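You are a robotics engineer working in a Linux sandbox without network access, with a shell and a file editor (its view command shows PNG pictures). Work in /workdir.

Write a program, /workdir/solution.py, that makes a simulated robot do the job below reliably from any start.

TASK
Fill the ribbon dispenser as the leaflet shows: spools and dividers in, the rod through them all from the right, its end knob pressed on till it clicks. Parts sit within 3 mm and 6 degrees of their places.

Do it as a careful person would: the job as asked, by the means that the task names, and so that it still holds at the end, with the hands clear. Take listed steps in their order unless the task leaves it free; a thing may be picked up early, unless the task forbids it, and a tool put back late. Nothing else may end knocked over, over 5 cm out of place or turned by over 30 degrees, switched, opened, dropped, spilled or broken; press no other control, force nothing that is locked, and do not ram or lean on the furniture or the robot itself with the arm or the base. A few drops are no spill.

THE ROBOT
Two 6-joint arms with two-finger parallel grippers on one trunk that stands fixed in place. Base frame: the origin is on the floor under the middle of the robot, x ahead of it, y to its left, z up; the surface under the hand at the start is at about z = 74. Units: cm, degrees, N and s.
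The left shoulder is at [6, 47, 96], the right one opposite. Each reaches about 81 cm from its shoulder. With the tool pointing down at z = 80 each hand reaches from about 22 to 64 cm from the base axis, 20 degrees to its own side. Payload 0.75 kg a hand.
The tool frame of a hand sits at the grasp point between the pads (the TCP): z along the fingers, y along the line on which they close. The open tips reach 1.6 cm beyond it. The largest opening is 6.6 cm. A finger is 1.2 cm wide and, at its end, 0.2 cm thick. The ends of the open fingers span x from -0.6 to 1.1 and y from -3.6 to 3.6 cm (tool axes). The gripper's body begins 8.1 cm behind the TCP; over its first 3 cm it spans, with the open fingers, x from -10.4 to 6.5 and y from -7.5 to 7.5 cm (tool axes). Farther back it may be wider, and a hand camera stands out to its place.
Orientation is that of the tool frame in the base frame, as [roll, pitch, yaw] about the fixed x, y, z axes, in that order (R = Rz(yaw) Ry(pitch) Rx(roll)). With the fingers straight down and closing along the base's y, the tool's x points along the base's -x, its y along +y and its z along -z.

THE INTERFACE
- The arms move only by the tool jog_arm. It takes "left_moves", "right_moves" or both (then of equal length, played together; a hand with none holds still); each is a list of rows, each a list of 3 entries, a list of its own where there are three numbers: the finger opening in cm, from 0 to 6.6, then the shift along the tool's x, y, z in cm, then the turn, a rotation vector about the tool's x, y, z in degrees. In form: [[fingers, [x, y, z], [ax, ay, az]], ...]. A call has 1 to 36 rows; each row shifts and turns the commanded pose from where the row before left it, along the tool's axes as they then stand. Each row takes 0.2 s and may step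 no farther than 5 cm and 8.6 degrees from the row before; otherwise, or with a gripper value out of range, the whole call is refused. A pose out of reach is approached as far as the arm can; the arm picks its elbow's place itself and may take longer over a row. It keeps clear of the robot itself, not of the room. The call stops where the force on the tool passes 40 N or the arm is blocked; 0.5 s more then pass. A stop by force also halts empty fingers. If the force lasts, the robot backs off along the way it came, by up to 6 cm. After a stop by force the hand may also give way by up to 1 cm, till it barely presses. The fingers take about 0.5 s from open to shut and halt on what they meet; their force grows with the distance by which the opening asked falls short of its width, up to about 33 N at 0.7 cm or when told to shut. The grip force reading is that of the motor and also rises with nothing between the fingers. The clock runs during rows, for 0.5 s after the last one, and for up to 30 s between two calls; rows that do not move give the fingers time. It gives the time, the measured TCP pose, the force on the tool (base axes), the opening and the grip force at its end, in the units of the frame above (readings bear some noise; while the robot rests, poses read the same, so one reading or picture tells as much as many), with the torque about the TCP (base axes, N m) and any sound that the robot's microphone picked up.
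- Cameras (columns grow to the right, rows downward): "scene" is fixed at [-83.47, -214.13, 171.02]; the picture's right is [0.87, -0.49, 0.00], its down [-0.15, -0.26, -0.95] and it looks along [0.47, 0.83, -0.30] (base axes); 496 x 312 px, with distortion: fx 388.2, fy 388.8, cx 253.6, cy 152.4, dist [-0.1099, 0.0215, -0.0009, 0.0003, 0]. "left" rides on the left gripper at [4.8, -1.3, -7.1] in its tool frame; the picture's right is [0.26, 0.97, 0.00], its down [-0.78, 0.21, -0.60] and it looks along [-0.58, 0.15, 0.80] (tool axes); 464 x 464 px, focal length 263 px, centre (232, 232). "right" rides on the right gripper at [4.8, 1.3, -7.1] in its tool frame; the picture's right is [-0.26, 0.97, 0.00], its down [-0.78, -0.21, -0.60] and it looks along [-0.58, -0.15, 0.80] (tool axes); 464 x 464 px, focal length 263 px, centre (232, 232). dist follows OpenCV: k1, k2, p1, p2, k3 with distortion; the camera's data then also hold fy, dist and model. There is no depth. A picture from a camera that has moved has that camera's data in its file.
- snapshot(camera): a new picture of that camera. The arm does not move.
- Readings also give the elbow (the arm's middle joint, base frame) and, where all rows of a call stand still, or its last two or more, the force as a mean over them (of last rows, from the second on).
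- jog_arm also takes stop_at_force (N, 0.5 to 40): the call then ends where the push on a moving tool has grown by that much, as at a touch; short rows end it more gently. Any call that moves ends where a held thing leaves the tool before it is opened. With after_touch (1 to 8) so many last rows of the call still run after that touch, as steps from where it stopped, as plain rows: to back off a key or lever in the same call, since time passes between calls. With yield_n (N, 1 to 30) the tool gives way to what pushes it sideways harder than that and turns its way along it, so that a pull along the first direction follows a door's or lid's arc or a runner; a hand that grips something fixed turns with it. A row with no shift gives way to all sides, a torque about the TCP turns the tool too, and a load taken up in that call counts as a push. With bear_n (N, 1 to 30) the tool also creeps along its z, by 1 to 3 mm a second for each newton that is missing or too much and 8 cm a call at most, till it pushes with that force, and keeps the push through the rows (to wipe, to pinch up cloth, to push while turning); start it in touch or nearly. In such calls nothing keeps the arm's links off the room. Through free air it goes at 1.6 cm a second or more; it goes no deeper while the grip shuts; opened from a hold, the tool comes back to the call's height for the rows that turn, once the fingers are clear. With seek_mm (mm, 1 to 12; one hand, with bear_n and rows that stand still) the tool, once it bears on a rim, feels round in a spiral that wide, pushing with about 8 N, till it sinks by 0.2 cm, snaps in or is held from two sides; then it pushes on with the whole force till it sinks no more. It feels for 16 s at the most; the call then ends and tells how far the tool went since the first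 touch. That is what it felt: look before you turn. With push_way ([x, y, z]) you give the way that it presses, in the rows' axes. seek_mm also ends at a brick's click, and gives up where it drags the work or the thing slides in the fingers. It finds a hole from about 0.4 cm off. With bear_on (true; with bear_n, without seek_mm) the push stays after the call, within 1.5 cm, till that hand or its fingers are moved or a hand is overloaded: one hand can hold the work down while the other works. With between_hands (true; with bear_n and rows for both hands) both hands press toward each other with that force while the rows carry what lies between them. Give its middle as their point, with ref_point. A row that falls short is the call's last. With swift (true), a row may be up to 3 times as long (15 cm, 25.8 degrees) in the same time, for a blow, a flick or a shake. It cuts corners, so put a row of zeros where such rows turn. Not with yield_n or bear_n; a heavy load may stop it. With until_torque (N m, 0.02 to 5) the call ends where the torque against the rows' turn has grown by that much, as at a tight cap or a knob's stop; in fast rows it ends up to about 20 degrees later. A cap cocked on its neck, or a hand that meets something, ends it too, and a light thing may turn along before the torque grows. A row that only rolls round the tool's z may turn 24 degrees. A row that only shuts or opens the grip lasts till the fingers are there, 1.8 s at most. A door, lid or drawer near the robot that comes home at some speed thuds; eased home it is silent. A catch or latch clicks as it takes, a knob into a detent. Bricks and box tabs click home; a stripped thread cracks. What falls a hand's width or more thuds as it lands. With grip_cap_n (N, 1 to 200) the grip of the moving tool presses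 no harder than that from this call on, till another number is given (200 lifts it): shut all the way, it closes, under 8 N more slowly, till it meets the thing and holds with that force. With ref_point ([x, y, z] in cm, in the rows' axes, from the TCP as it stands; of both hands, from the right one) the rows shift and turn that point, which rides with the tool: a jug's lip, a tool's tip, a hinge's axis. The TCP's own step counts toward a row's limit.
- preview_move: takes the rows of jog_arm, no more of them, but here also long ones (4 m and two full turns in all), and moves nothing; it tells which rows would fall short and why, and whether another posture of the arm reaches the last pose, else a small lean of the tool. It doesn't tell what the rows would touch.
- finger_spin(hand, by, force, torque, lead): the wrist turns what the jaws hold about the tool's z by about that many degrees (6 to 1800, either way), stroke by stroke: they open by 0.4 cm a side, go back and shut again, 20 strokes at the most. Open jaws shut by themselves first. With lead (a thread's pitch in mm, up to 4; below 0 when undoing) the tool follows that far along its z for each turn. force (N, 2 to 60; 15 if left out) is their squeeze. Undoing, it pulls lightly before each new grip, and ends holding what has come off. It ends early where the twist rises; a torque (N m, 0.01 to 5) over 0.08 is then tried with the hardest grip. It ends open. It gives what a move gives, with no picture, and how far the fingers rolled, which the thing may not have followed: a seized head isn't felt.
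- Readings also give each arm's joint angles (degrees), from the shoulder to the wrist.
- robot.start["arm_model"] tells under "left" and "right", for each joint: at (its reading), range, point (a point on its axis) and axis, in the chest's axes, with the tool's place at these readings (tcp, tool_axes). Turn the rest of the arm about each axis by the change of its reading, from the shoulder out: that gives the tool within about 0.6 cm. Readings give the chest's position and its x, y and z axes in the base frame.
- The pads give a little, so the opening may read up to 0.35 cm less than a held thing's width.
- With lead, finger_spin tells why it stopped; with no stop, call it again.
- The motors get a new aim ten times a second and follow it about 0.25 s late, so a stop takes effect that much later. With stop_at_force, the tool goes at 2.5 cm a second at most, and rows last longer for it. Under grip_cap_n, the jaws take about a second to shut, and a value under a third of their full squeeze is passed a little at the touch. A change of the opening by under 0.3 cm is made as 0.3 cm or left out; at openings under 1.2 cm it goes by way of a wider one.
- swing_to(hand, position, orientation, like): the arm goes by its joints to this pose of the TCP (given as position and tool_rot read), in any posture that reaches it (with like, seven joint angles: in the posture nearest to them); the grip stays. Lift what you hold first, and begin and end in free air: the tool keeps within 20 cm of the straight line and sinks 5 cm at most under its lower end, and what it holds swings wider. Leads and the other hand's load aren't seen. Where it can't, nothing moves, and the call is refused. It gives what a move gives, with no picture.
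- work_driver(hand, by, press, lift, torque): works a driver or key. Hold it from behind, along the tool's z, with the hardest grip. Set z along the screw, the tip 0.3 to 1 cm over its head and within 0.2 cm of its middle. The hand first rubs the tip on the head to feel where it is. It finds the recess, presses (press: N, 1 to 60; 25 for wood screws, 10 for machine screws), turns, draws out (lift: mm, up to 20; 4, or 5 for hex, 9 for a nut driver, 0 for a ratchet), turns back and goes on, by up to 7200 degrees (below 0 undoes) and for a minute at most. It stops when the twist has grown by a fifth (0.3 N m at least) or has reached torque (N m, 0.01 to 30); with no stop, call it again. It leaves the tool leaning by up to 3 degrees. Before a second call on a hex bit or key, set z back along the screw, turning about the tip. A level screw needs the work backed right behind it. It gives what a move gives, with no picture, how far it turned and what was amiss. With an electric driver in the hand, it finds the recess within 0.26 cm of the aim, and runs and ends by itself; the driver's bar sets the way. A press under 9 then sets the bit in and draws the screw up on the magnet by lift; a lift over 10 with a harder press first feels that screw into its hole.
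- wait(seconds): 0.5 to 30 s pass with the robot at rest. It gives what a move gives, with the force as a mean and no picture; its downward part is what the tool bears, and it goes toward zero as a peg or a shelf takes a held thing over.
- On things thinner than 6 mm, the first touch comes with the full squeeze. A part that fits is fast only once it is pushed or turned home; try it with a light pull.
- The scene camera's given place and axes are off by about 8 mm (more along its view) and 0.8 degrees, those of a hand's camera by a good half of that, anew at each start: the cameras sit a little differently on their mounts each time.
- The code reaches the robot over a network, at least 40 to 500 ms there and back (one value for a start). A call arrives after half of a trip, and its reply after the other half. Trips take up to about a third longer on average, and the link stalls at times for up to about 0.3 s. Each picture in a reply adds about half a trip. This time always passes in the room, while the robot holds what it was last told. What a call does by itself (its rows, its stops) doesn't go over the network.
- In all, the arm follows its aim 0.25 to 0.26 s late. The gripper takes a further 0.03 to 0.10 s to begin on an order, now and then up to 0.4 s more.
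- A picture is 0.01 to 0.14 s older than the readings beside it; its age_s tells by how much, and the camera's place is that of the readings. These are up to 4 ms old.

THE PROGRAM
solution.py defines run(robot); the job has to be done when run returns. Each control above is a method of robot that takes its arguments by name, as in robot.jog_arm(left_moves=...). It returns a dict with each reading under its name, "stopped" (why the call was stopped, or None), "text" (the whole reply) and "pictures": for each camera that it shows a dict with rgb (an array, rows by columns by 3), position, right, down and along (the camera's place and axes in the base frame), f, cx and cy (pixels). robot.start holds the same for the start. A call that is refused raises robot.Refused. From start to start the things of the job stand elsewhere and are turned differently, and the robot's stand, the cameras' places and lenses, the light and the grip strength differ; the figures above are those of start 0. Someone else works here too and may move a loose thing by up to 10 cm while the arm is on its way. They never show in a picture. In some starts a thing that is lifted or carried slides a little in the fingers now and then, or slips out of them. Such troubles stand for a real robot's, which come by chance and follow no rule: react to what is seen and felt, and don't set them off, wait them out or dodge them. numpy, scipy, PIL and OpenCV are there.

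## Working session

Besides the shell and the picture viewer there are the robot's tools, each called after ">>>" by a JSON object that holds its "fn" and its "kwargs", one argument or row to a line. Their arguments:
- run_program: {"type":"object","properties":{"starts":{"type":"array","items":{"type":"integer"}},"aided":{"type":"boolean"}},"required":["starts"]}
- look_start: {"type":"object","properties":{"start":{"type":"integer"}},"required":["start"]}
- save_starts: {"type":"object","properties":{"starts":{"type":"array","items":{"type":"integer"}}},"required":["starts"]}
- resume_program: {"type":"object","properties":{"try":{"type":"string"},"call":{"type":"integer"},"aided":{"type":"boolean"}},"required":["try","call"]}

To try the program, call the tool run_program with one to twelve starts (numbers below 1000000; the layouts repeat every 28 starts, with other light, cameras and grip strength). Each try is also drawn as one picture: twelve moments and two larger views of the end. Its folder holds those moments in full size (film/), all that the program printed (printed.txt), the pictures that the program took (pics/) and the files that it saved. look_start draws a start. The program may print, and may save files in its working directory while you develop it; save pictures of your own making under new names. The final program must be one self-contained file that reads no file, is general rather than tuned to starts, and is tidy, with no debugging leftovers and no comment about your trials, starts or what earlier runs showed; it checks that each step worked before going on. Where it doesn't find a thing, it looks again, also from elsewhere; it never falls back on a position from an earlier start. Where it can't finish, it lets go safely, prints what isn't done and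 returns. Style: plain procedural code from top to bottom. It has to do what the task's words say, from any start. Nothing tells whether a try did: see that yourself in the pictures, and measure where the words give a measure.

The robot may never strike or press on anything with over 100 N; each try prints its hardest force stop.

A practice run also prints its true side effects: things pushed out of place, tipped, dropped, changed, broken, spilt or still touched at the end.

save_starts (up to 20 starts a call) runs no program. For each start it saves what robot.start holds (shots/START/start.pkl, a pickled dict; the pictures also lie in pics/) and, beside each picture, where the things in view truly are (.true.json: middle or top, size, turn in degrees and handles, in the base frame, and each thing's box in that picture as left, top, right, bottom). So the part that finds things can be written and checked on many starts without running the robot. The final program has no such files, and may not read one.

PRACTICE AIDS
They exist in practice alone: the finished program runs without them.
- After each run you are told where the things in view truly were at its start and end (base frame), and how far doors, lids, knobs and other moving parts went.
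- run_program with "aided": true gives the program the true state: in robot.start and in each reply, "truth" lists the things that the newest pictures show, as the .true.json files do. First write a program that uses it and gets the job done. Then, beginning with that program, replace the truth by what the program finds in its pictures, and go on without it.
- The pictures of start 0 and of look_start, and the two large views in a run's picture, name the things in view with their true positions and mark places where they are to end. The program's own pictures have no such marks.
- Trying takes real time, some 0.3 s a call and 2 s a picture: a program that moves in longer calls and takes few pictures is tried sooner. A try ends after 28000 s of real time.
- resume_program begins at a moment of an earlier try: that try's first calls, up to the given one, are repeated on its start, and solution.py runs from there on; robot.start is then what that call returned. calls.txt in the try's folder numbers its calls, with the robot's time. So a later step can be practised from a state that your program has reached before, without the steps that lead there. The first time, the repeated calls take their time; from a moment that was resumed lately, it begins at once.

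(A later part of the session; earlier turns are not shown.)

>>> {"fn": "run_program", "kwargs": {
  "starts": [112,113,114,116,117,122,123,125,130,136,137,138]
}}

```text
start 112: the program ran to its end; ended at 645 s after 380 calls; force stops 0; side effects: none; picture: runs/033_start112/film.png
truly, at the start (base frame, cm): red satin spool middle [57.9, 38.8, 76.5], turned 104.0 degrees; yellow satin spool middle [38.7, 40.8, 77.6], turned -90.0 degrees; green satin spool middle [60.3, 30.8, 76.5], turned 167.0 degrees; blue satin spool middle [54.2, 43.9, 77.4], turned 61.0 degrees; purple satin spool middle [36.8, 37.1, 77.4], turned 7.0 degrees; spool divider middle [50.5, -6.2, 78.8], turned -90.0 degrees; spool divider middle [50.5, -10.7, 78.8], turned -90.0 degrees; spool divider middle [50.5, -15.2, 78.8], turned -90.0 degrees; spool divider middle [50.5, -19.7, 78.8], turned -90.0 degrees; spool rod middle [32.6, -12.8, 76.9], turned -180.0 degrees; ribbon holder middle [41.7, 8.8, 78.1], turned -90.0 degrees; ribbon dispenser board middle [41.7, 8.8, 75.5], turned -90.0 degrees; leaflet middle [68.1, 1.1, 87.3], turned -91.0 degrees
truly, at the end (base frame, cm): red satin spool middle [41.8, 15.3, 78.8], turned 90.0 degrees; yellow satin spool middle [41.9, 12.2, 78.8], turned -90.0 degrees; green satin spool middle [41.9, 8.8, 78.8], turned 90.0 degrees; blue satin spool middle [41.8, 5.7, 78.8], turned 90.0 degrees; purple satin spool middle [41.9, 2.7, 78.8], turned -90.0 degrees; spool divider middle [41.9, 13.7, 80.0], turned 90.0 degrees; spool divider middle [41.9, 10.6, 80.0], turned 90.0 degrees; spool divider middle [41.9, 7.4, 80.0], turned 90.0 degrees; spool divider middle [41.9, 4.2, 80.0], turned 90.0 degrees; spool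 rod middle [41.8, 8.6, 78.7], turned -180.0 degrees; end knob middle [41.8, 18.8, 78.7], turned 180.0 degrees; ribbon holder middle [41.9, 8.9, 78.1], turned -90.0 degrees; ribbon dispenser board middle [41.8, 8.9, 75.5], turned -90.0 degrees; leaflet middle [68.1, 1.1, 87.3], turned -91.0 degrees
Trouble: the divider 2 does not go into its slot
The dispenser is filled.

start 113: the program ran to its end; ended at 712 s after 404 calls; force stops 0; side effects: none; picture: runs/033_start113/film.png
truly, at the start (base frame, cm): red satin spool middle [58.7, 28.4, 76.5], turned 4.0 degrees; yellow satin spool middle [38.4, 39.3, 77.4], turned -119.0 degrees; green satin spool middle [52.9, 17.1, 77.4], turned 149.0 degrees; blue satin spool middle [56.0, 43.4, 75.1], turned 139.0 degrees; purple satin spool middle [45.1, 31.1, 77.4], turned -107.0 degrees; spool divider middle [50.5, -11.2, 78.8], turned -90.0 degrees; spool divider middle [50.5, -15.7, 78.8], turned -90.0 degrees; spool divider middle [50.5, -20.2, 78.8], turned -90.0 degrees; spool divider middle [50.5, -24.7, 78.8], turned -90.0 degrees; spool rod middle [32.6, -17.8, 76.9], turned -180.0 degrees; end knob middle [34.7, 19.3, 76.3], turned -90.0 degrees; ribbon holder middle [41.7, 3.8, 78.1], turned -90.0 degrees; ribbon dispenser board middle [41.7, 3.8, 75.5], turned -90.0 degrees
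truly, at the end (base frame, cm): red satin spool middle [41.8, 10.4, 78.8], turned -90.0 degrees; yellow satin spool middle [41.8, 7.1, 78.8], turned -90.0 degrees; green satin spool middle [41.8, 4.0, 78.8], turned 90.0 degrees; blue satin spool middle [41.8, 0.7, 78.8], turned 90.0 degrees; purple satin spool middle [41.8, -2.3, 78.8], turned -90.0 degrees; spool divider middle [41.8, 8.7, 80.0], turned 90.0 degrees; spool divider middle [41.7, 5.5, 80.0], turned 90.0 degrees; spool divider middle [41.7, 2.3, 80.0], turned 89.0 degrees; spool divider middle [41.7, -0.8, 80.0], turned 90.0 degrees; spool rod middle [41.8, 3.6, 78.7], turned -180.0 degrees; end knob middle [41.8, 13.7, 78.7], turned 0.0 degrees; ribbon holder middle [41.8, 3.9, 78.1], turned -90.0 degrees; ribbon dispenser board middle [41.7, 3.9, 75.5], turned -90.0 degrees
Trouble: the blue is not where it was
The dispenser is filled.

start 114: the program ran to its end; ended at 758 s after 414 calls; force stops 0; side effects: none; picture: runs/033_start114/film.png
truly, at the start (base frame, cm): red satin spool middle [65.4, 33.0, 75.1], turned -35.0 degrees; yellow satin spool middle [45.2, 43.9, 77.4], turned 69.0 degrees; green satin spool middle [64.6, 21.3, 76.5], turned 57.0 degrees; blue satin spool middle [64.1, 41.5, 75.1], turned -175.0 degrees; purple satin spool middle [49.9, 27.9, 77.4], turned -174.0 degrees; spool divider middle [55.5, -6.2, 78.8], turned -90.0 degrees; spool divider middle [55.5, -10.7, 78.8], turned -90.0 degrees; spool divider middle [55.5, -15.2, 78.8], turned -90.0 degrees; spool divider middle [55.5, -19.7, 78.8], turned -90.0 degrees; spool rod middle [37.6, -12.8, 76.9], turned -180.0 degrees; end knob middle [39.7, 24.3, 76.3], turned -90.0 degrees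; ribbon holder middle [46.7, 8.8, 78.1], turned -90.0 degrees; ribbon dispenser board middle [46.7, 8.8, 75.5], turned -90.0 degrees; red t-shirt middle [69.9, -86.9, 76.6], its own corners (two of the hem, then the upper outer ends) [[71.7, -87.7, 74.1], [68.3, -81.8, 74.1], [66.1, -78.2, 74.5], [76.5, -94.2, 74.1]], the middle of its top edge [69.9, -75.4, 74.1], 24% lying open
truly, at the end (base frame, cm): red satin spool middle [46.6, 15.3, 78.8], turned -90.0 degrees; yellow satin spool middle [46.6, 12.2, 78.8], turned 90.0 degrees; green satin spool middle [46.6, 8.9, 78.8], turned 90.0 degrees; blue satin spool middle [46.6, 5.7, 78.8], turned 90.0 degrees; purple satin spool middle [46.6, 2.5, 78.8], turned 90.0 degrees; spool divider middle [46.7, 13.7, 80.0], turned 90.0 degrees; spool divider middle [46.6, 10.5, 80.0], turned 90.0 degrees; spool divider middle [46.7, 7.3, 80.0], turned 90.0 degrees; spool divider middle [46.7, 4.1, 80.0], turned 90.0 degrees; spool rod middle [46.6, 8.6, 78.7], turned 0.0 degrees; end knob middle [46.6, 18.7, 78.7], turned 0.0 degrees; ribbon holder middle [46.6, 8.9, 78.1], turned -90.0 degrees; ribbon dispenser board middle [46.7, 8.8, 75.5], turned -90.0 degrees
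The dispenser is filled.

start 116: the program ran to its end; ended at 756 s after 394 calls; force stops 0; side effects: none; picture: runs/033_start116/film.png
truly, at the start (base frame, cm): red satin spool middle [71.0, 27.0, 76.5], turned 74.0 degrees; yellow satin spool middle [38.7, 40.8, 77.6], turned -90.0 degrees; green satin spool middle [53.3, 17.7, 77.4], turned 72.0 degrees; blue satin spool middle [49.3, 35.7, 77.4], turned -91.0 degrees; purple satin spool middle [43.6, 30.3, 77.4], turned -161.0 degrees; spool divider middle [50.5, -6.2, 78.8], turned -90.0 degrees; spool divider middle [50.5, -10.7, 78.8], turned -90.0 degrees; spool divider middle [50.5, -15.2, 78.8], turned -90.0 degrees; spool divider middle [50.5, -19.7, 78.8], turned -90.0 degrees; spool rod middle [32.6, -12.8, 76.9], turned -180.0 degrees; end knob middle [34.7, 24.3, 76.3], turned -90.0 degrees; ribbon holder middle [41.7, 8.8, 78.1], turned -90.0 degrees; ribbon dispenser board middle [41.7, 8.8, 75.5], turned -90.0 degrees
truly, at the end (base frame, cm): red satin spool middle [41.8, 15.2, 78.8], turned 90.0 degrees; yellow satin spool middle [41.8, 12.3, 78.8], turned -90.0 degrees; green satin spool middle [41.8, 8.9, 78.8], turned 90.0 degrees; blue satin spool middle [41.8, 5.8, 78.8], turned -90.0 degrees; purple satin spool middle [41.8, 2.6, 78.8], turned 90.0 degrees; spool divider middle [41.8, 13.7, 80.0], turned 90.0 degrees; spool divider middle [41.9, 10.5, 80.0], turned 90.0 degrees; spool divider middle [41.9, 7.3, 80.0], turned 90.0 degrees; spool divider middle [41.8, 4.2, 80.0], turned 90.0 degrees; spool rod middle [41.8, 8.6, 78.7], turned 180.0 degrees; end knob middle [41.8, 18.7, 78.7], turned 180.0 degrees; ribbon holder middle [41.8, 8.9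, 78.1], turned -90.0 degrees; ribbon dispenser board middle [41.7, 8.8, 75.5], turned -90.0 degrees
The dispenser is filled.

start 117: the program ran to its end; ended at 866 s after 392 calls; force stops 0; side effects: none; picture: runs/033_start117/film.png
truly, at the start (base frame, cm): red satin spool middle [55.3, 29.3, 77.3], turned 103.0 degrees; yellow satin spool middle [37.1, 32.9, 77.4], turned 100.0 degrees; green satin spool middle [62.3, 10.4, 76.5], turned 91.0 degrees; blue satin spool middle [59.1, 32.4, 75.1], turned -67.0 degrees; purple satin spool middle [42.9, 25.7, 77.4], turned 121.0 degrees; spool divider middle [50.5, -11.2, 78.8], turned -90.0 degrees; spool divider middle [50.5, -15.7, 78.8], turned -90.0 degrees; spool divider middle [50.5, -20.2, 78.8], turned -90.0 degrees; spool divider middle [50.5, -24.7, 78.8], turned -90.0 degrees; spool rod middle [32.6, -17.8, 76.9], turned -180.0 degrees; end knob middle [34.7, 19.3, 76.3], turned -72.0 degrees; ribbon holder middle [41.7, 3.8, 78.1], turned -90.0 degrees; ribbon dispenser board middle [41.7, 3.8, 75.5], turned -90.0 degrees; leaflet middle [73.6, -1.1, 87.3], turned -91.0 degrees
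truly, at the end (base frame, cm): red satin spool middle [41.9, 10.5, 78.8], turned 90.0 degrees; yellow satin spool middle [41.9, 7.0, 78.8], turned 90.0 degrees; green satin spool middle [41.9, 4.0, 78.8], turned 90.0 degrees; blue satin spool middle [41.9, 0.7, 78.8], turned -90.0 degrees; purple satin spool middle [41.9, -2.3, 78.8], turned 90.0 degrees; spool divider middle [41.9, 8.7, 80.0], turned 90.0 degrees; spool divider middle [41.9, 5.5, 80.0], turned 90.0 degrees; spool divider middle [41.9, 2.4, 80.0], turned 90.0 degrees; spool divider middle [41.9, -0.8, 80.0], turned 90.0 degrees; spool rod middle [41.8, 3.6, 78.7], turned -180.0 degrees; end knob middle [41.8, 13.8, 78.7], turned 180.0 degrees; ribbon holder middle [41.9, 3.9, 78.1], turned -90.0 degrees; ribbon dispenser board middle [41.8, 3.9, 75.5], turned -90.0 degrees
The dispenser is filled.

start 122: the program ran to its end; ended at 785 s after 424 calls; force stops 0; side effects: none; picture: runs/033_start122/film.png
truly, at the start (base frame, cm): red satin spool middle [44.2, 32.8, 77.6], turned -90.0 degrees; yellow satin spool middle [33.7, 40.8, 77.6], turned -90.0 degrees; green satin spool middle [49.1, 27.0, 77.4], turned 142.0 degrees; blue satin spool middle [53.6, 33.3, 75.1], turned -65.0 degrees; purple satin spool middle [33.7, 32.8, 77.6], turned -90.0 degrees; spool divider middle [45.5, -6.2, 78.8], turned -90.0 degrees; spool divider middle [45.5, -10.7, 78.8], turned -90.0 degrees; spool divider middle [45.5, -15.2, 78.8], turned -90.0 degrees; spool divider middle [45.5, -19.7, 78.8], turned -90.0 degrees; spool rod middle [27.6, -12.8, 76.9], turned -180.0 degrees; end knob middle [29.7, 24.3, 76.3], turned -90.0 degrees; ribbon holder middle [36.7, 8.8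, 78.1], turned -90.0 degrees; ribbon dispenser board middle [36.7, 8.8, 75.5], turned -90.0 degrees; leaflet middle [67.2, 22.2, 87.3], turned -100.0 degrees
truly, at the end (base frame, cm): red satin spool middle [36.8, 15.2, 78.8], turned -90.0 degrees; yellow satin spool middle [36.8, 12.2, 78.8], turned -90.0 degrees; green satin spool middle [36.8, 9.0, 78.8], turned 90.0 degrees; blue satin spool middle [36.8, 5.7, 78.8], turned -90.0 degrees; purple satin spool middle [36.7, 2.6, 78.8], turned -90.0 degrees; spool divider middle [36.8, 13.8, 80.0], turned 90.0 degrees; spool divider middle [36.8, 10.6, 80.0], turned 90.0 degrees; spool divider middle [36.8, 7.4, 80.0], turned 90.0 degrees; spool divider middle [36.8, 4.2, 80.0], turned 90.0 degrees; spool rod middle [36.8, 8.6, 78.7], turned -180.0 degrees; ribbon holder middle [36.8, 9.0, 78.1], turned -90.0 degrees; ribbon dispenser board middle [36.7, 8.9, 75.5], turned -90.0 degrees; leaflet middle [67.2, 22.2, 87.3], turned -100.0 degrees
The dispenser is filled.

start 123: the program ran to its end; ended at 684 s after 399 calls; force stops 0; side effects: none; picture: runs/033_start123/film.png
truly, at the start (base frame, cm): red satin spool middle [57.5, 31.5, 77.4], turned 123.0 degrees; yellow satin spool middle [42.9, 39.5, 77.4], turned 71.0 degrees; green satin spool middle [55.1, 15.2, 77.4], turned 80.0 degrees; blue satin spool middle [75.7, 38.6, 76.5], turned -87.0 degrees; purple satin spool middle [49.2, 26.0, 77.4], turned -90.0 degrees; spool divider middle [55.5, -11.2, 78.8], turned -90.0 degrees; spool divider middle [55.5, -15.7, 78.8], turned -90.0 degrees; spool divider middle [55.5, -20.2, 78.8], turned -90.0 degrees; spool divider middle [55.5, -24.7, 78.8], turned -90.0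 degrees; spool rod middle [37.6, -17.8, 76.9], turned -180.0 degrees; end knob middle [39.7, 19.3, 76.3], turned -57.0 degrees; ribbon holder middle [46.7, 3.8, 78.1], turned -90.0 degrees; ribbon dispenser board middle [46.7, 3.8, 75.5], turned -90.0 degrees
truly, at the end (base frame, cm): red satin spool middle [46.7, 10.1, 78.8], turned 90.0 degrees; yellow satin spool middle [46.6, 7.2, 78.8], turned 90.0 degrees; green satin spool middle [46.6, 3.8, 78.8], turned 90.0 degrees; blue satin spool middle [46.6, 0.6, 78.8], turned 90.0 degrees; purple satin spool middle [46.6, -2.4, 78.8], turned -90.0 degrees; spool divider middle [46.7, 8.7, 80.0], turned 90.0 degrees; spool divider middle [46.7, 5.5, 80.0], turned 90.0 degrees; spool divider middle [46.6, 2.3, 80.0], turned 90.0 degrees; spool divider middle [46.7, -0.9, 80.0], turned 90.0 degrees; spool rod middle [46.6, 3.6, 78.7], turned 180.0 degrees; end knob middle [46.7, 13.7, 78.7], turned 3.0 degrees; ribbon holder middle [46.7, 3.9, 78.1], turned -90.0 degrees; ribbon dispenser board middle [46.7, 3.8, 75.5], turned -90.0 degrees; leaflet middle [78.4, 14.5, 87.3], turned -93.0 degrees
Trouble: something is in the way of the left hand
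The dispenser is filled.

start 125: the program ran to its end; ended at 696 s after 421 calls; force stops 0; side effects: none; picture: runs/033_start125/film.png
truly, at the start (base frame, cm): red satin spool middle [64.8, 24.1, 76.5], turned 94.0 degrees; yellow satin spool middle [38.8, 32.2, 77.4], turned 161.0 degrees; green satin spool middle [54.1, 9.7, 77.4], turned -150.0 degrees; blue satin spool middle [42.4, 31.4, 77.4], turned 104.0 degrees; purple satin spool middle [44.3, 27.3, 77.4], turned 29.0 degrees; spool divider middle [50.5, -11.2, 78.8], turned -90.0 degrees; spool divider middle [50.5, -15.7, 78.8], turned -90.0 degrees; spool divider middle [50.5, -20.2, 78.8], turned -90.0 degrees; spool divider middle [50.5, -24.7, 78.8], turned -90.0 degrees; spool rod middle [32.6, -17.8, 76.9], turned 180.0 degrees; end knob middle [34.7, 19.3, 76.3], turned -133.0 degrees; ribbon holder middle [41.7, 3.8, 78.1], turned -90.0 degrees; ribbon dispenser board middle [41.7, 3.8, 75.5], turned -90.0 degrees
truly, at the end (base frame, cm): red satin spool middle [41.8, 10.3, 78.8], turned 90.0 degrees; yellow satin spool middle [41.8, 7.2, 78.8], turned 90.0 degrees; green satin spool middle [41.8, 3.7, 78.8], turned -90.0 degrees; blue satin spool middle [41.8, 0.8, 78.8], turned 90.0 degrees; purple satin spool middle [41.8, -2.3, 78.8], turned -90.0 degrees; spool divider middle [41.7, 8.7, 80.0], turned 90.0 degrees; spool divider middle [41.7, 5.6, 80.0], turned 90.0 degrees; spool divider middle [41.8, 2.4, 80.0], turned 90.0 degrees; spool divider middle [41.8, -0.8, 80.0], turned 90.0 degrees; spool rod middle [41.8, 3.6, 78.7], turned -180.0 degrees; end knob middle [41.7, 13.7, 78.7], turned 1.0 degrees; ribbon holder middle [41.8, 3.9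, 78.1], turned -90.0 degrees; ribbon dispenser board middle [41.7, 3.9, 75.5], turned -90.0 degrees
Trouble: the divider 1 does not go into its slot
Trouble: the divider 1 does not go into its slot
Trouble: the divider 1 does not go into its slot
Trouble: the divider 1 does not go into its slot
Trouble: the blue is not where it was
The dispenser is filled.

start 130: the program ran to its end; ended at 718 s after 415 calls; force stops 0; side effects: none; picture: runs/033_start130/film.png
truly, at the start (base frame, cm): red satin spool middle [58.3, 25.1, 77.4], turned -22.0 degrees; yellow satin spool middle [44.8, 31.5, 77.4], turned -85.0 degrees; green satin spool middle [58.1, 11.6, 77.4], turned -107.0 degrees; blue satin spool middle [64.3, 32.3, 76.5], turned -64.0 degrees; purple satin spool middle [43.7, 27.8, 77.6], turned -90.0 degrees; spool divider middle [55.5, -11.2, 78.8], turned -90.0 degrees; spool divider middle [55.5, -15.7, 78.8], turned -90.0 degrees; spool divider middle [55.5, -20.2, 78.8], turned -90.0 degrees; spool divider middle [55.5, -24.7, 78.8], turned -90.0 degrees; spool rod middle [37.6, -17.8, 76.9], turned -180.0 degrees; end knob middle [39.7, 19.3, 76.3], turned -90.0 degrees; ribbon holder middle [46.7, 3.8, 78.1], turned -90.0 degrees; ribbon dispenser board middle [46.7, 3.8, 75.5], turned -90.0 degrees
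truly, at the end (base frame, cm): red satin spool middle [46.7, 10.2, 78.8], turned -90.0 degrees; yellow satin spool middle [46.7, 7.0, 78.8], turned -90.0 degrees; green satin spool middle [46.7, 3.9, 78.8], turned -90.0 degrees; blue satin spool middle [46.7, 0.6, 78.8], turned -90.0 degrees; purple satin spool middle [46.7, -2.4, 78.8], turned -90.0 degrees; spool divider middle [46.7, 8.7, 80.0], turned 90.0 degrees; spool divider middle [46.7, 5.5, 80.0], turned 90.0 degrees; spool divider middle [46.8, 2.3, 80.0], turned 90.0 degrees; spool divider middle [46.7, -0.9, 80.0], turned 90.0 degrees; spool rod middle [46.8, 3.6, 78.7], turned 0.0 degrees; end knob middle [46.8, 13.7, 78.7], turned 0.0 degrees; ribbon holder middle [46.7, 3.9, 78.1], turned -90.0 degrees; ribbon dispenser board middle [46.7, 3.8, 75.5], turned -90.0 degrees
Trouble: the divider 4 does not go into its slot
The dispenser is filled.

start 136: the program ran to its end; ended at 783 s after 415 calls; force stops 0; side effects: none; picture: runs/033_start136/film.png
truly, at the start (base frame, cm): red satin spool middle [58.2, 29.1, 76.5], turned 57.0 degrees; yellow satin spool middle [35.8, 43.8, 75.1], turned -56.0 degrees; green satin spool middle [48.1, 16.5, 77.4], turned 96.0 degrees; blue satin spool middle [50.6, 39.4, 77.4], turned 27.0 degrees; purple satin spool middle [38.1, 31.8, 77.4], turned 84.0 degrees; spool divider middle [50.5, -11.2, 78.8], turned -90.0 degrees; spool divider middle [50.5, -15.7, 78.8], turned -90.0 degrees; spool divider middle [50.5, -20.2, 78.8], turned -90.0 degrees; spool divider middle [50.5, -24.7, 78.8], turned -90.0 degrees; spool rod middle [32.6, -17.8, 76.9], turned -180.0 degrees; end knob middle [34.7, 19.3, 76.3], turned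 -90.0 degrees; ribbon holder middle [41.7, 3.8, 78.1], turned -90.0 degrees; ribbon dispenser board middle [41.7, 3.8, 75.5], turned -90.0 degrees
truly, at the end (base frame, cm): red satin spool middle [41.8, 10.2, 78.8], turned 90.0 degrees; yellow satin spool middle [41.8, 7.0, 78.8], turned 90.0 degrees; green satin spool middle [41.8, 4.0, 78.8], turned 90.0 degrees; blue satin spool middle [41.8, 0.6, 78.8], turned -90.0 degrees; purple satin spool middle [41.8, -2.4, 78.8], turned 90.0 degrees; spool divider middle [41.8, 8.7, 80.0], turned 90.0 degrees; spool divider middle [41.8, 5.5, 80.0], turned 90.0 degrees; spool divider middle [41.8, 2.3, 80.0], turned 90.0 degrees; spool divider middle [41.8, -1.0, 80.0], turned 90.0 degrees; spool rod middle [41.8, 3.6, 78.7], turned -180.0 degrees; end knob middle [41.7, 13.7, 78.7], turned 1.0 degrees; ribbon holder middle [41.8, 3.9, 78.1], turned -90.0 degrees; ribbon dispenser board middle [41.7, 3.8, 75.5], turned -90.0 degrees
Trouble: the yellow slipped out of the left hand
The dispenser is filled.

start 137: the program ran to its end; ended at 769 s after 430 calls; force stops 0; side effects: none; picture: runs/033_start137/film.png
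truly, at the start (base frame, cm): red satin spool middle [65.1, 30.5, 76.5], turned -103.0 degrees; yellow satin spool middle [32.3, 55.4, 75.1], turned -81.0 degrees; green satin spool middle [44.2, 29.8, 77.6], turned -90.0 degrees; blue satin spool middle [47.6, 47.9, 77.4], turned 5.0 degrees; purple satin spool middle [37.1, 31.7, 77.4], turned 151.0 degrees; spool divider middle [45.5, -1.2, 78.8], turned -90.0 degrees; spool divider middle [45.5, -5.7, 78.8], turned -90.0 degrees; spool divider middle [45.5, -10.2, 78.8], turned -90.0 degrees; spool divider middle [45.5, -14.7, 78.8], turned -90.0 degrees; spool rod middle [27.6, -7.8, 76.9], turned -180.0 degrees; end knob middle [29.7, 29.3, 76.3], turned -33.0 degrees; ribbon holder middle [36.7, 13.8, 78.1], turned -90.0 degrees; ribbon dispenser board middle [36.7, 13.8, 75.5], turned -90.0 degrees; leaflet middle [65.6, 6.6, 87.3], turned -92.0 degrees
truly, at the end (base frame, cm): red satin spool middle [36.8, 20.3, 78.8], turned -90.0 degrees; yellow satin spool middle [36.8, 17.1, 78.8], turned -90.0 degrees; green satin spool middle [36.8, 14.0, 78.8], turned -90.0 degrees; blue satin spool middle [36.8, 10.8, 78.8], turned -90.0 degrees; purple satin spool middle [36.8, 7.8, 78.8], turned 90.0 degrees; spool divider middle [36.9, 18.9, 80.0], turned 90.0 degrees; spool divider middle [36.9, 15.6, 80.0], turned 90.0 degrees; spool divider middle [36.9, 12.5, 80.0], turned 90.0 degrees; spool divider middle [36.8, 9.2, 80.0], turned 90.0 degrees; spool rod middle [36.8, 13.7, 78.7], turned 180.0 degrees; end knob middle [36.8, 23.8, 78.7], turned 180.0 degrees; ribbon holder middle [36.8, 14.0, 78.1], turned -90.0 degrees; ribbon dispenser board middle [36.7, 13.9, 75.5], turned -90.0 degrees; leaflet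 middle [65.6, 6.6, 87.3], turned -92.0 degrees
Trouble: the yellow slipped out of the left hand
The dispenser is filled.

start 138: the program ran to its end; ended at 776 s after 420 calls; force stops 0; side effects: none; picture: runs/033_start138/film.png
truly, at the start (base frame, cm): red satin spool middle [54.4, 31.0, 75.1], turned 70.0 degrees; yellow satin spool middle [33.7, 35.8, 77.6], turned -90.0 degrees; green satin spool middle [47.3, 15.5, 77.4], turned 43.0 degrees; blue satin spool middle [53.6, 36.0, 75.1], turned -46.0 degrees; purple satin spool middle [40.0, 25.1, 77.4], turned 120.0 degrees; spool divider middle [45.5, -11.2, 78.8], turned -90.0 degrees; spool divider middle [45.5, -15.7, 78.8], turned -90.0 degrees; spool divider middle [45.5, -20.2, 78.8], turned -90.0 degrees; spool divider middle [45.5, -24.7, 78.8], turned -90.0 degrees; spool rod middle [27.6, -17.8, 76.9], turned -180.0 degrees; end knob middle [29.7, 19.3, 76.3], turned -90.0 degrees; ribbon holder middle [36.7, 3.8, 78.1], turned -90.0 degrees; ribbon dispenser board middle [36.7, 3.8, 75.5], turned -90.0 degrees
truly, at the end (base frame, cm): red satin spool middle [36.7, 10.3, 78.8], turned -90.0 degrees; yellow satin spool middle [36.8, 7.0, 78.8], turned -90.0 degrees; green satin spool middle [36.8, 3.9, 78.8], turned 90.0 degrees; blue satin spool middle [36.8, 0.7, 78.8], turned -90.0 degrees; purple satin spool middle [36.8, -2.3, 78.8], turned 90.0 degrees; spool divider middle [36.8, 8.6, 80.0], turned 90.0 degrees; spool divider middle [36.8, 5.5, 80.0], turned 90.0 degrees; spool divider middle [36.8, 2.3, 80.0], turned 90.0 degrees; spool divider middle [36.8, -0.9, 80.0], turned 90.0 degrees; spool rod middle [36.8, 3.6, 78.7], turned -180.0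 degrees; ribbon holder middle [36.8, 3.9, 78.1], turned -90.0 degrees; ribbon dispenser board middle [36.7, 3.8, 75.5], turned -90.0 degrees
The dispenser is filled.
```

View /workdir/runs/033_start122/film.png

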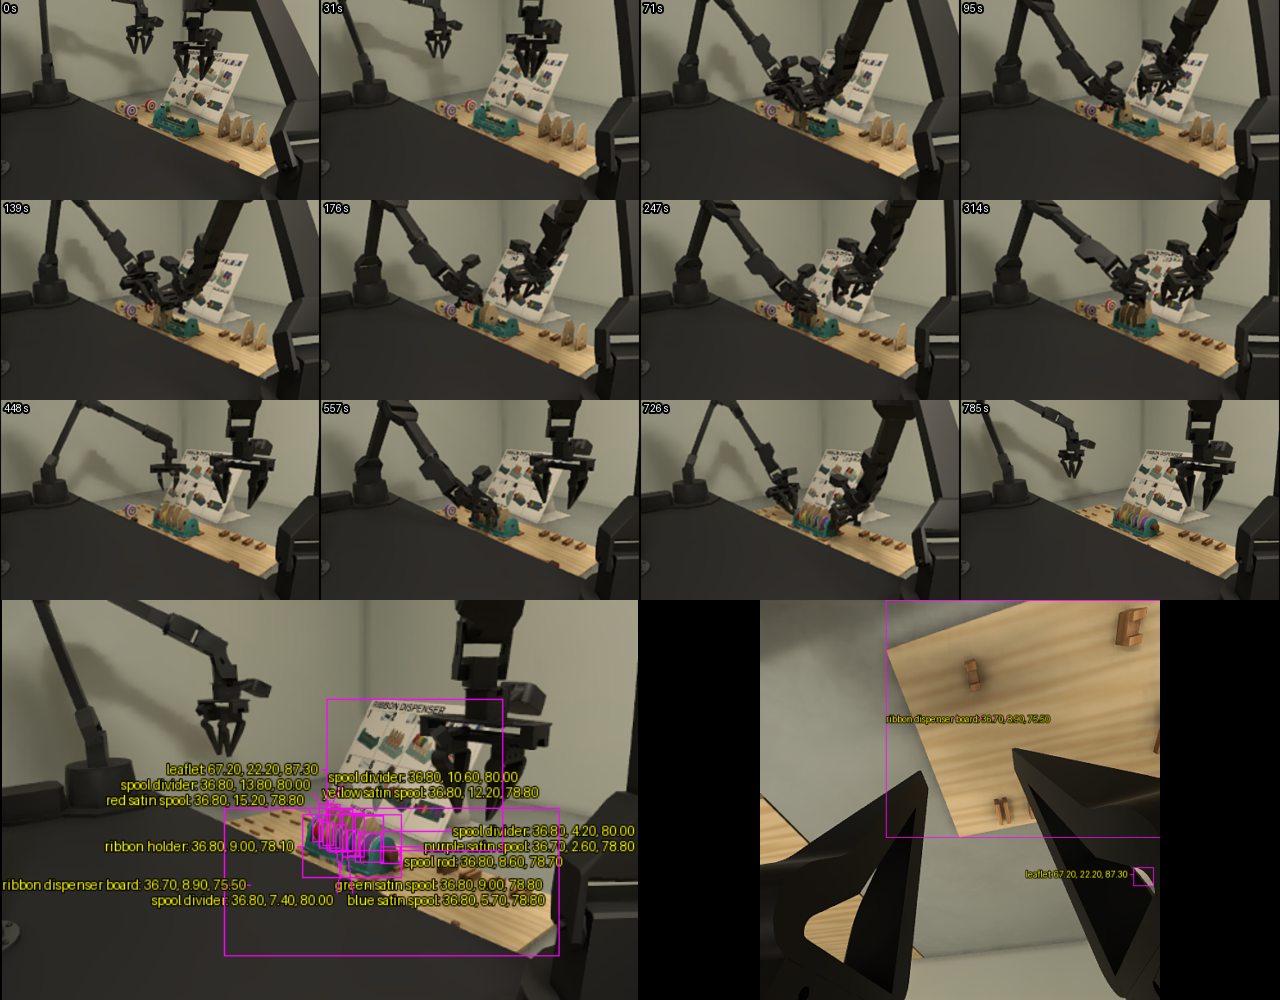

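View /workdir/runs/033_start138/film.png

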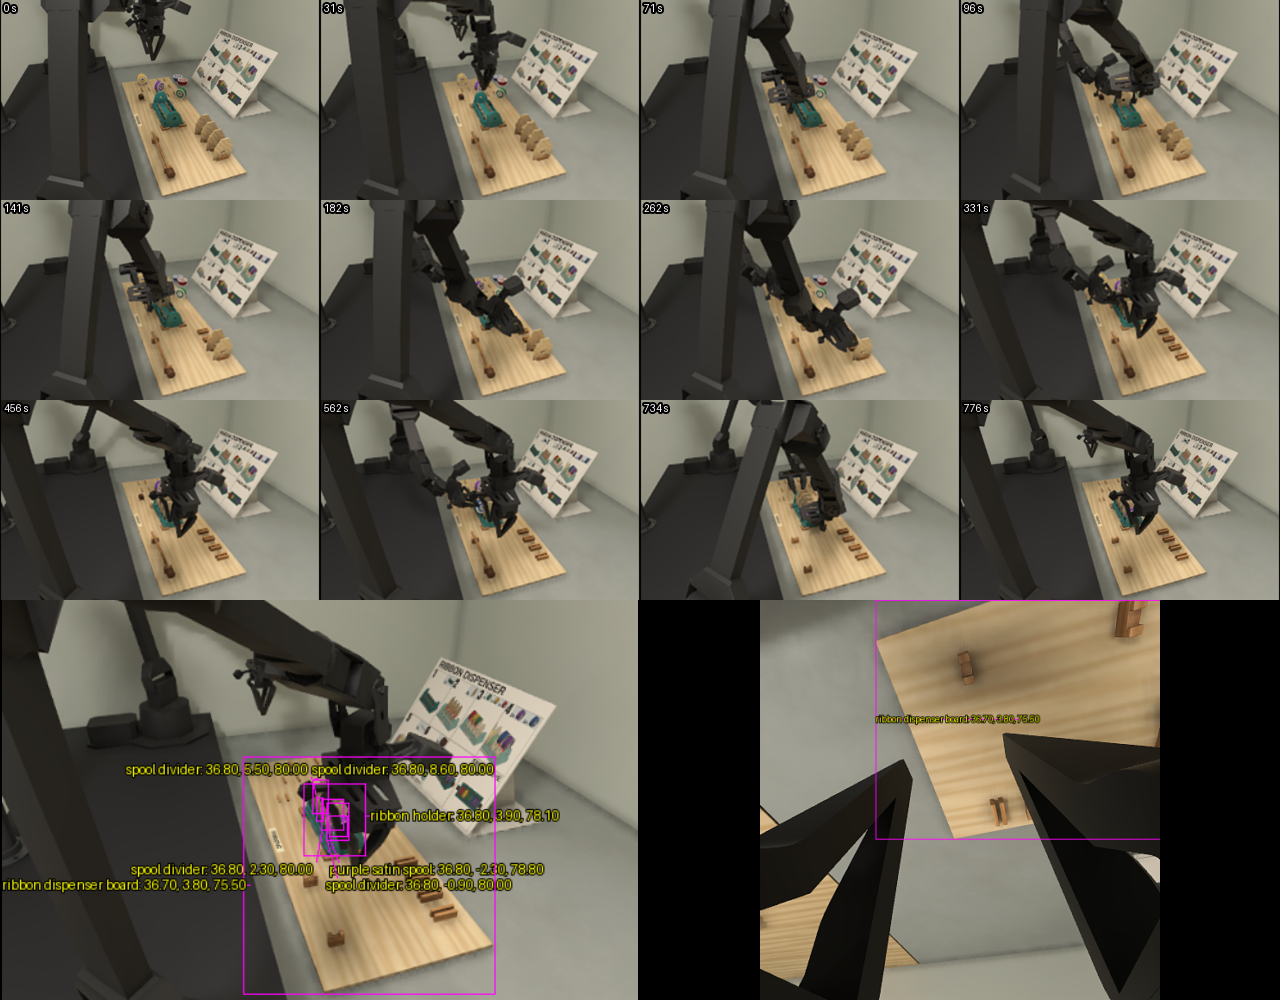

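```bash
cd /workdir; ls runs/033_start136 runs/033_start136/film; ls runs/033_start136/pics | head -8; ls runs/033_start136/pics | wc -l; head -12 runs/033_start136/calls.txt | cut -c1-260; cat runs/033_start136/printed.txt
```

```text
runs/033_start136:
calls.txt
film
film.png
pics
printed.txt
solution.py

runs/033_start136/film:
00_0s.png
01_30s.png
02_67s.png
03_95s.png
04_126s.png
05_178s.png
06_226s.png
07_320s.png
08_410s.png
09_514s.png
10_712s.png
11_783s.png
000_left.json
000_left.png
000_right.json
000_right.png
000_scene.json
000_scene.png
005_left.json
005_left.png
254
1 2.5 s jog_arm
2 4.6 s jog_arm
3 5.9 s jog_arm
4 6.0 s snapshot
5 7.4 s jog_arm
6 7.5 s snapshot
7 9.2 s jog_arm
8 9.3 s snapshot
9 10.7 s jog_arm
10 10.8 s snapshot
11 11.3 s snapshot
12 11.8 s snapshot
Trouble: the yellow slipped out of the left hand
The dispenser is filled.
```

```bash
cd /workdir && mkdir -p v && cat > dev/mosaic.py <<'EOF'
import sys, cv2, numpy as np, glob, os
cols, scale = int(sys.argv[1]), float(sys.argv[2])
tiles = []
for p in sys.argv[3:]:
    im = cv2.imread(p)
    if 'scene' not in p and 'film' not in p:
        im = im[::-1, ::-1].copy()
    im = cv2.resize(im, (int(464*scale), int(464*scale*im.shape[0]/im.shape[1])), interpolation=cv2.INTER_AREA)
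    cv2.putText(im, p.split('/')[1][9:] + ' ' + os.path.basename(p)[:-4], (4, 14), 0, 0.45, (0, 255, 255), 1)
    tiles.append(im)
h = max(t.shape[0] for t in tiles)
tiles = [np.pad(t, ((0, h - t.shape[0]), (0, 0), (0, 0))) for t in tiles]
while len(tiles) % cols: tiles.append(tiles[0] * 0)
cv2.imwrite('v/m.png', np.vstack([np.hstack(tiles[i:i+cols]) for i in range(0, len(tiles), cols)]))
EOF
for s in 122 138; do ls runs/033_start$s/pics/*.png | tail -10 | xargs -n1 basename | tr '\n' ' '; echo; done
python3 dev/mosaic.py 4 0.75 $(ls runs/033_start122/pics/*.png | tail -7 | sed -n '1p;2p;3p;5p') $(ls runs/033_start138/pics/*.png | tail -7 | sed -n '1p;2p;3p;5p')
```

```text
437_left.png 443_left.png 446_left.png 460_left.png 461_right.png 463_left.png 465_left.png 468_left.png 470_left.png 472_left.png 
435_left.png 440_left.png 443_left.png 456_left.png 457_right.png 459_left.png 461_left.png 463_left.png 465_left.png 467_left.png 
```

View /workdir/v/m.png

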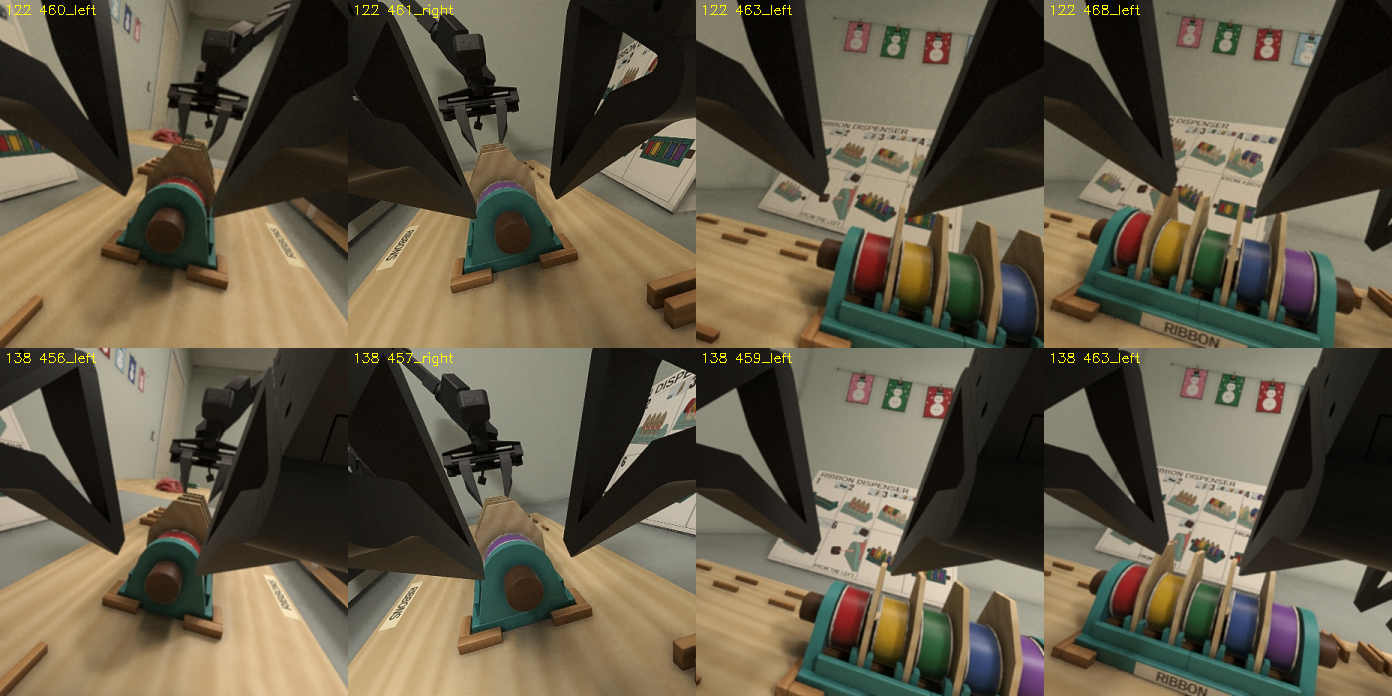

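```bash
cd /workdir && for s in 125 136 137; do echo $s; ls runs/033_start$s/pics/*.png | xargs -n1 basename | sed 's/.png//; s/_left/l/; s/_right/r/' | tr '\n' ' '; echo; done; grep -v "jog_arm$\|snapshot$" runs/033_start136/calls.txt | head; cat runs/033_start136/pics/005_left.json | head -c 600
```

```text
125
000l 000r 000_scene 005l 007l 009r 011r 012l 013l 016r 019l 021l 025r 028r 039l 040r 043l 046l 058r 059l 067r 068l 071r 072l 075r 076l 079r 080l 082r 083l 087r 088l 090r 091l 094r 095l 098r 099l 102r 103l 105r 106l 110r 111l 114r 115l 121r 122l 126r 127l 131r 133r 142l 143r 146l 148l 158r 159l 166r 167l 173r 174l 177r 178l 182r 184r 192l 193r 196l 199l 209r 210l 212r 213l 218r 219l 223r 224l 227r 230r 237l 238r 242l 244l 253r 254l 256r 257l 262r 263l 266r 267l 272l 274l 280l 288l 291l 294l 299l 310l 313l 315l 321l 330l 333l 338l 340l 345l 355l 358l 360l 367l 380l 383r 386r 393l 394r 396l 397r 401l 402r 414l 415r 420l 421r 426l 427r 430l 433l 438l 441l 454l 455r 458l 460l 462l 464l 466l 
136
000l 000r 000_scene 005l 007l 009r 011r 012l 014l 016r 019l 021l 025r 028r 037l 038r 041l 044l 055r 056l 063r 064l 070r 071l 075r 076l 080r 082r 091l 092r 095l 098l 108r 109l 113r 114l 120r 121l 125r 126l 129r 132r 140l 141r 145l 147l 156r 157l 163r 164l 169r 170l 174r 175l 178r 180r 188l 189r 192l 194l 203r 204l 206r 207l 213r 214l 217r 218l 223l 225l 231l 244l 249l 251l 255l 259l 265l 268l 270l 279l 281l 284l 286l 289l 292l 298l 306l 309l 311l 317l 325l 329l 331l 337l 347l 350l 352l 360l 363l 365l 371l 381l 384r 386r 393l 394r 396l 397r 401l 402r 409l 410r 415l 416r 421l 422r 426l 428l 433l 436l 451l 452r 454l 456l 458l 460l 462l 
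137
000l 000r 000_scene 005l 007l 009r 012r 013l 014l 016r 019l 021l 025r 028r 037l 038r 041l 044l 056r 057l 063r 064l 070r 071l 075r 076l 080r 082r 091l 092r 095l 099l 110r 111l 114r 115l 127r 128l 132r 133l 136r 140r 147l 148r 152l 154l 164r 165l 173r 174l 179r 180l 184r 185l 188r 192r 199l 200r 203l 205l 215r 216l 219r 220l 230r 231l 234r 235l 241l 243l 248l 250l 258l 262l 264l 269l 279l 284l 286l 290l 293l 300l 303l 305l 313l 315l 317l 319l 323l 325l 331l 341l 344l 346l 352l 360l 363l 365l 371l 380l 383l 386l 391l 399l 403r 405r 411l 412r 414l 415r 417l 418r 424l 425r 431l 432r 437l 438r 441l 443l 449l 451l 466l 467r 469l 471l 473l 476l 478l 
{"position": [29.47, 13.7, 107.12], "right": [-0.2585, 0.966, 0.0059], "down": [0.7794, 0.2049, 0.592], "along": [0.5707, 0.1576, -0.8058], "f": 263.1, "cx": 232.0, "cy": 232.0, "age_s": 0.052}
```

```bash
cd /workdir && P=runs/033_start125/pics; python3 dev/mosaic.py 4 0.75 $P/059_left.png $P/067_right.png $P/072_left.png $P/075_right.png $P/076_left.png $P/090_right.png $P/091_left.png $P/105_right.png $P/106_left.png $P/121_right.png $P/126_right.png $P/127_left.png && cp v/m.png v/m1.png
P=runs/033_start136/pics; Q=runs/033_start137/pics; python3 dev/mosaic.py 5 0.6 $P/255_left.png $P/259_left.png $P/265_left.png $P/268_left.png $P/270_left.png $P/279_left.png $P/281_left.png $P/284_left.png $P/286_left.png $P/289_left.png $Q/290_left.png $Q/293_left.png $Q/300_left.png $Q/303_left.png $Q/305_left.png $Q/313_left.png $Q/315_left.png $Q/317_left.png $Q/319_left.png $Q/323_left.png
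```

```text
(no output)
```

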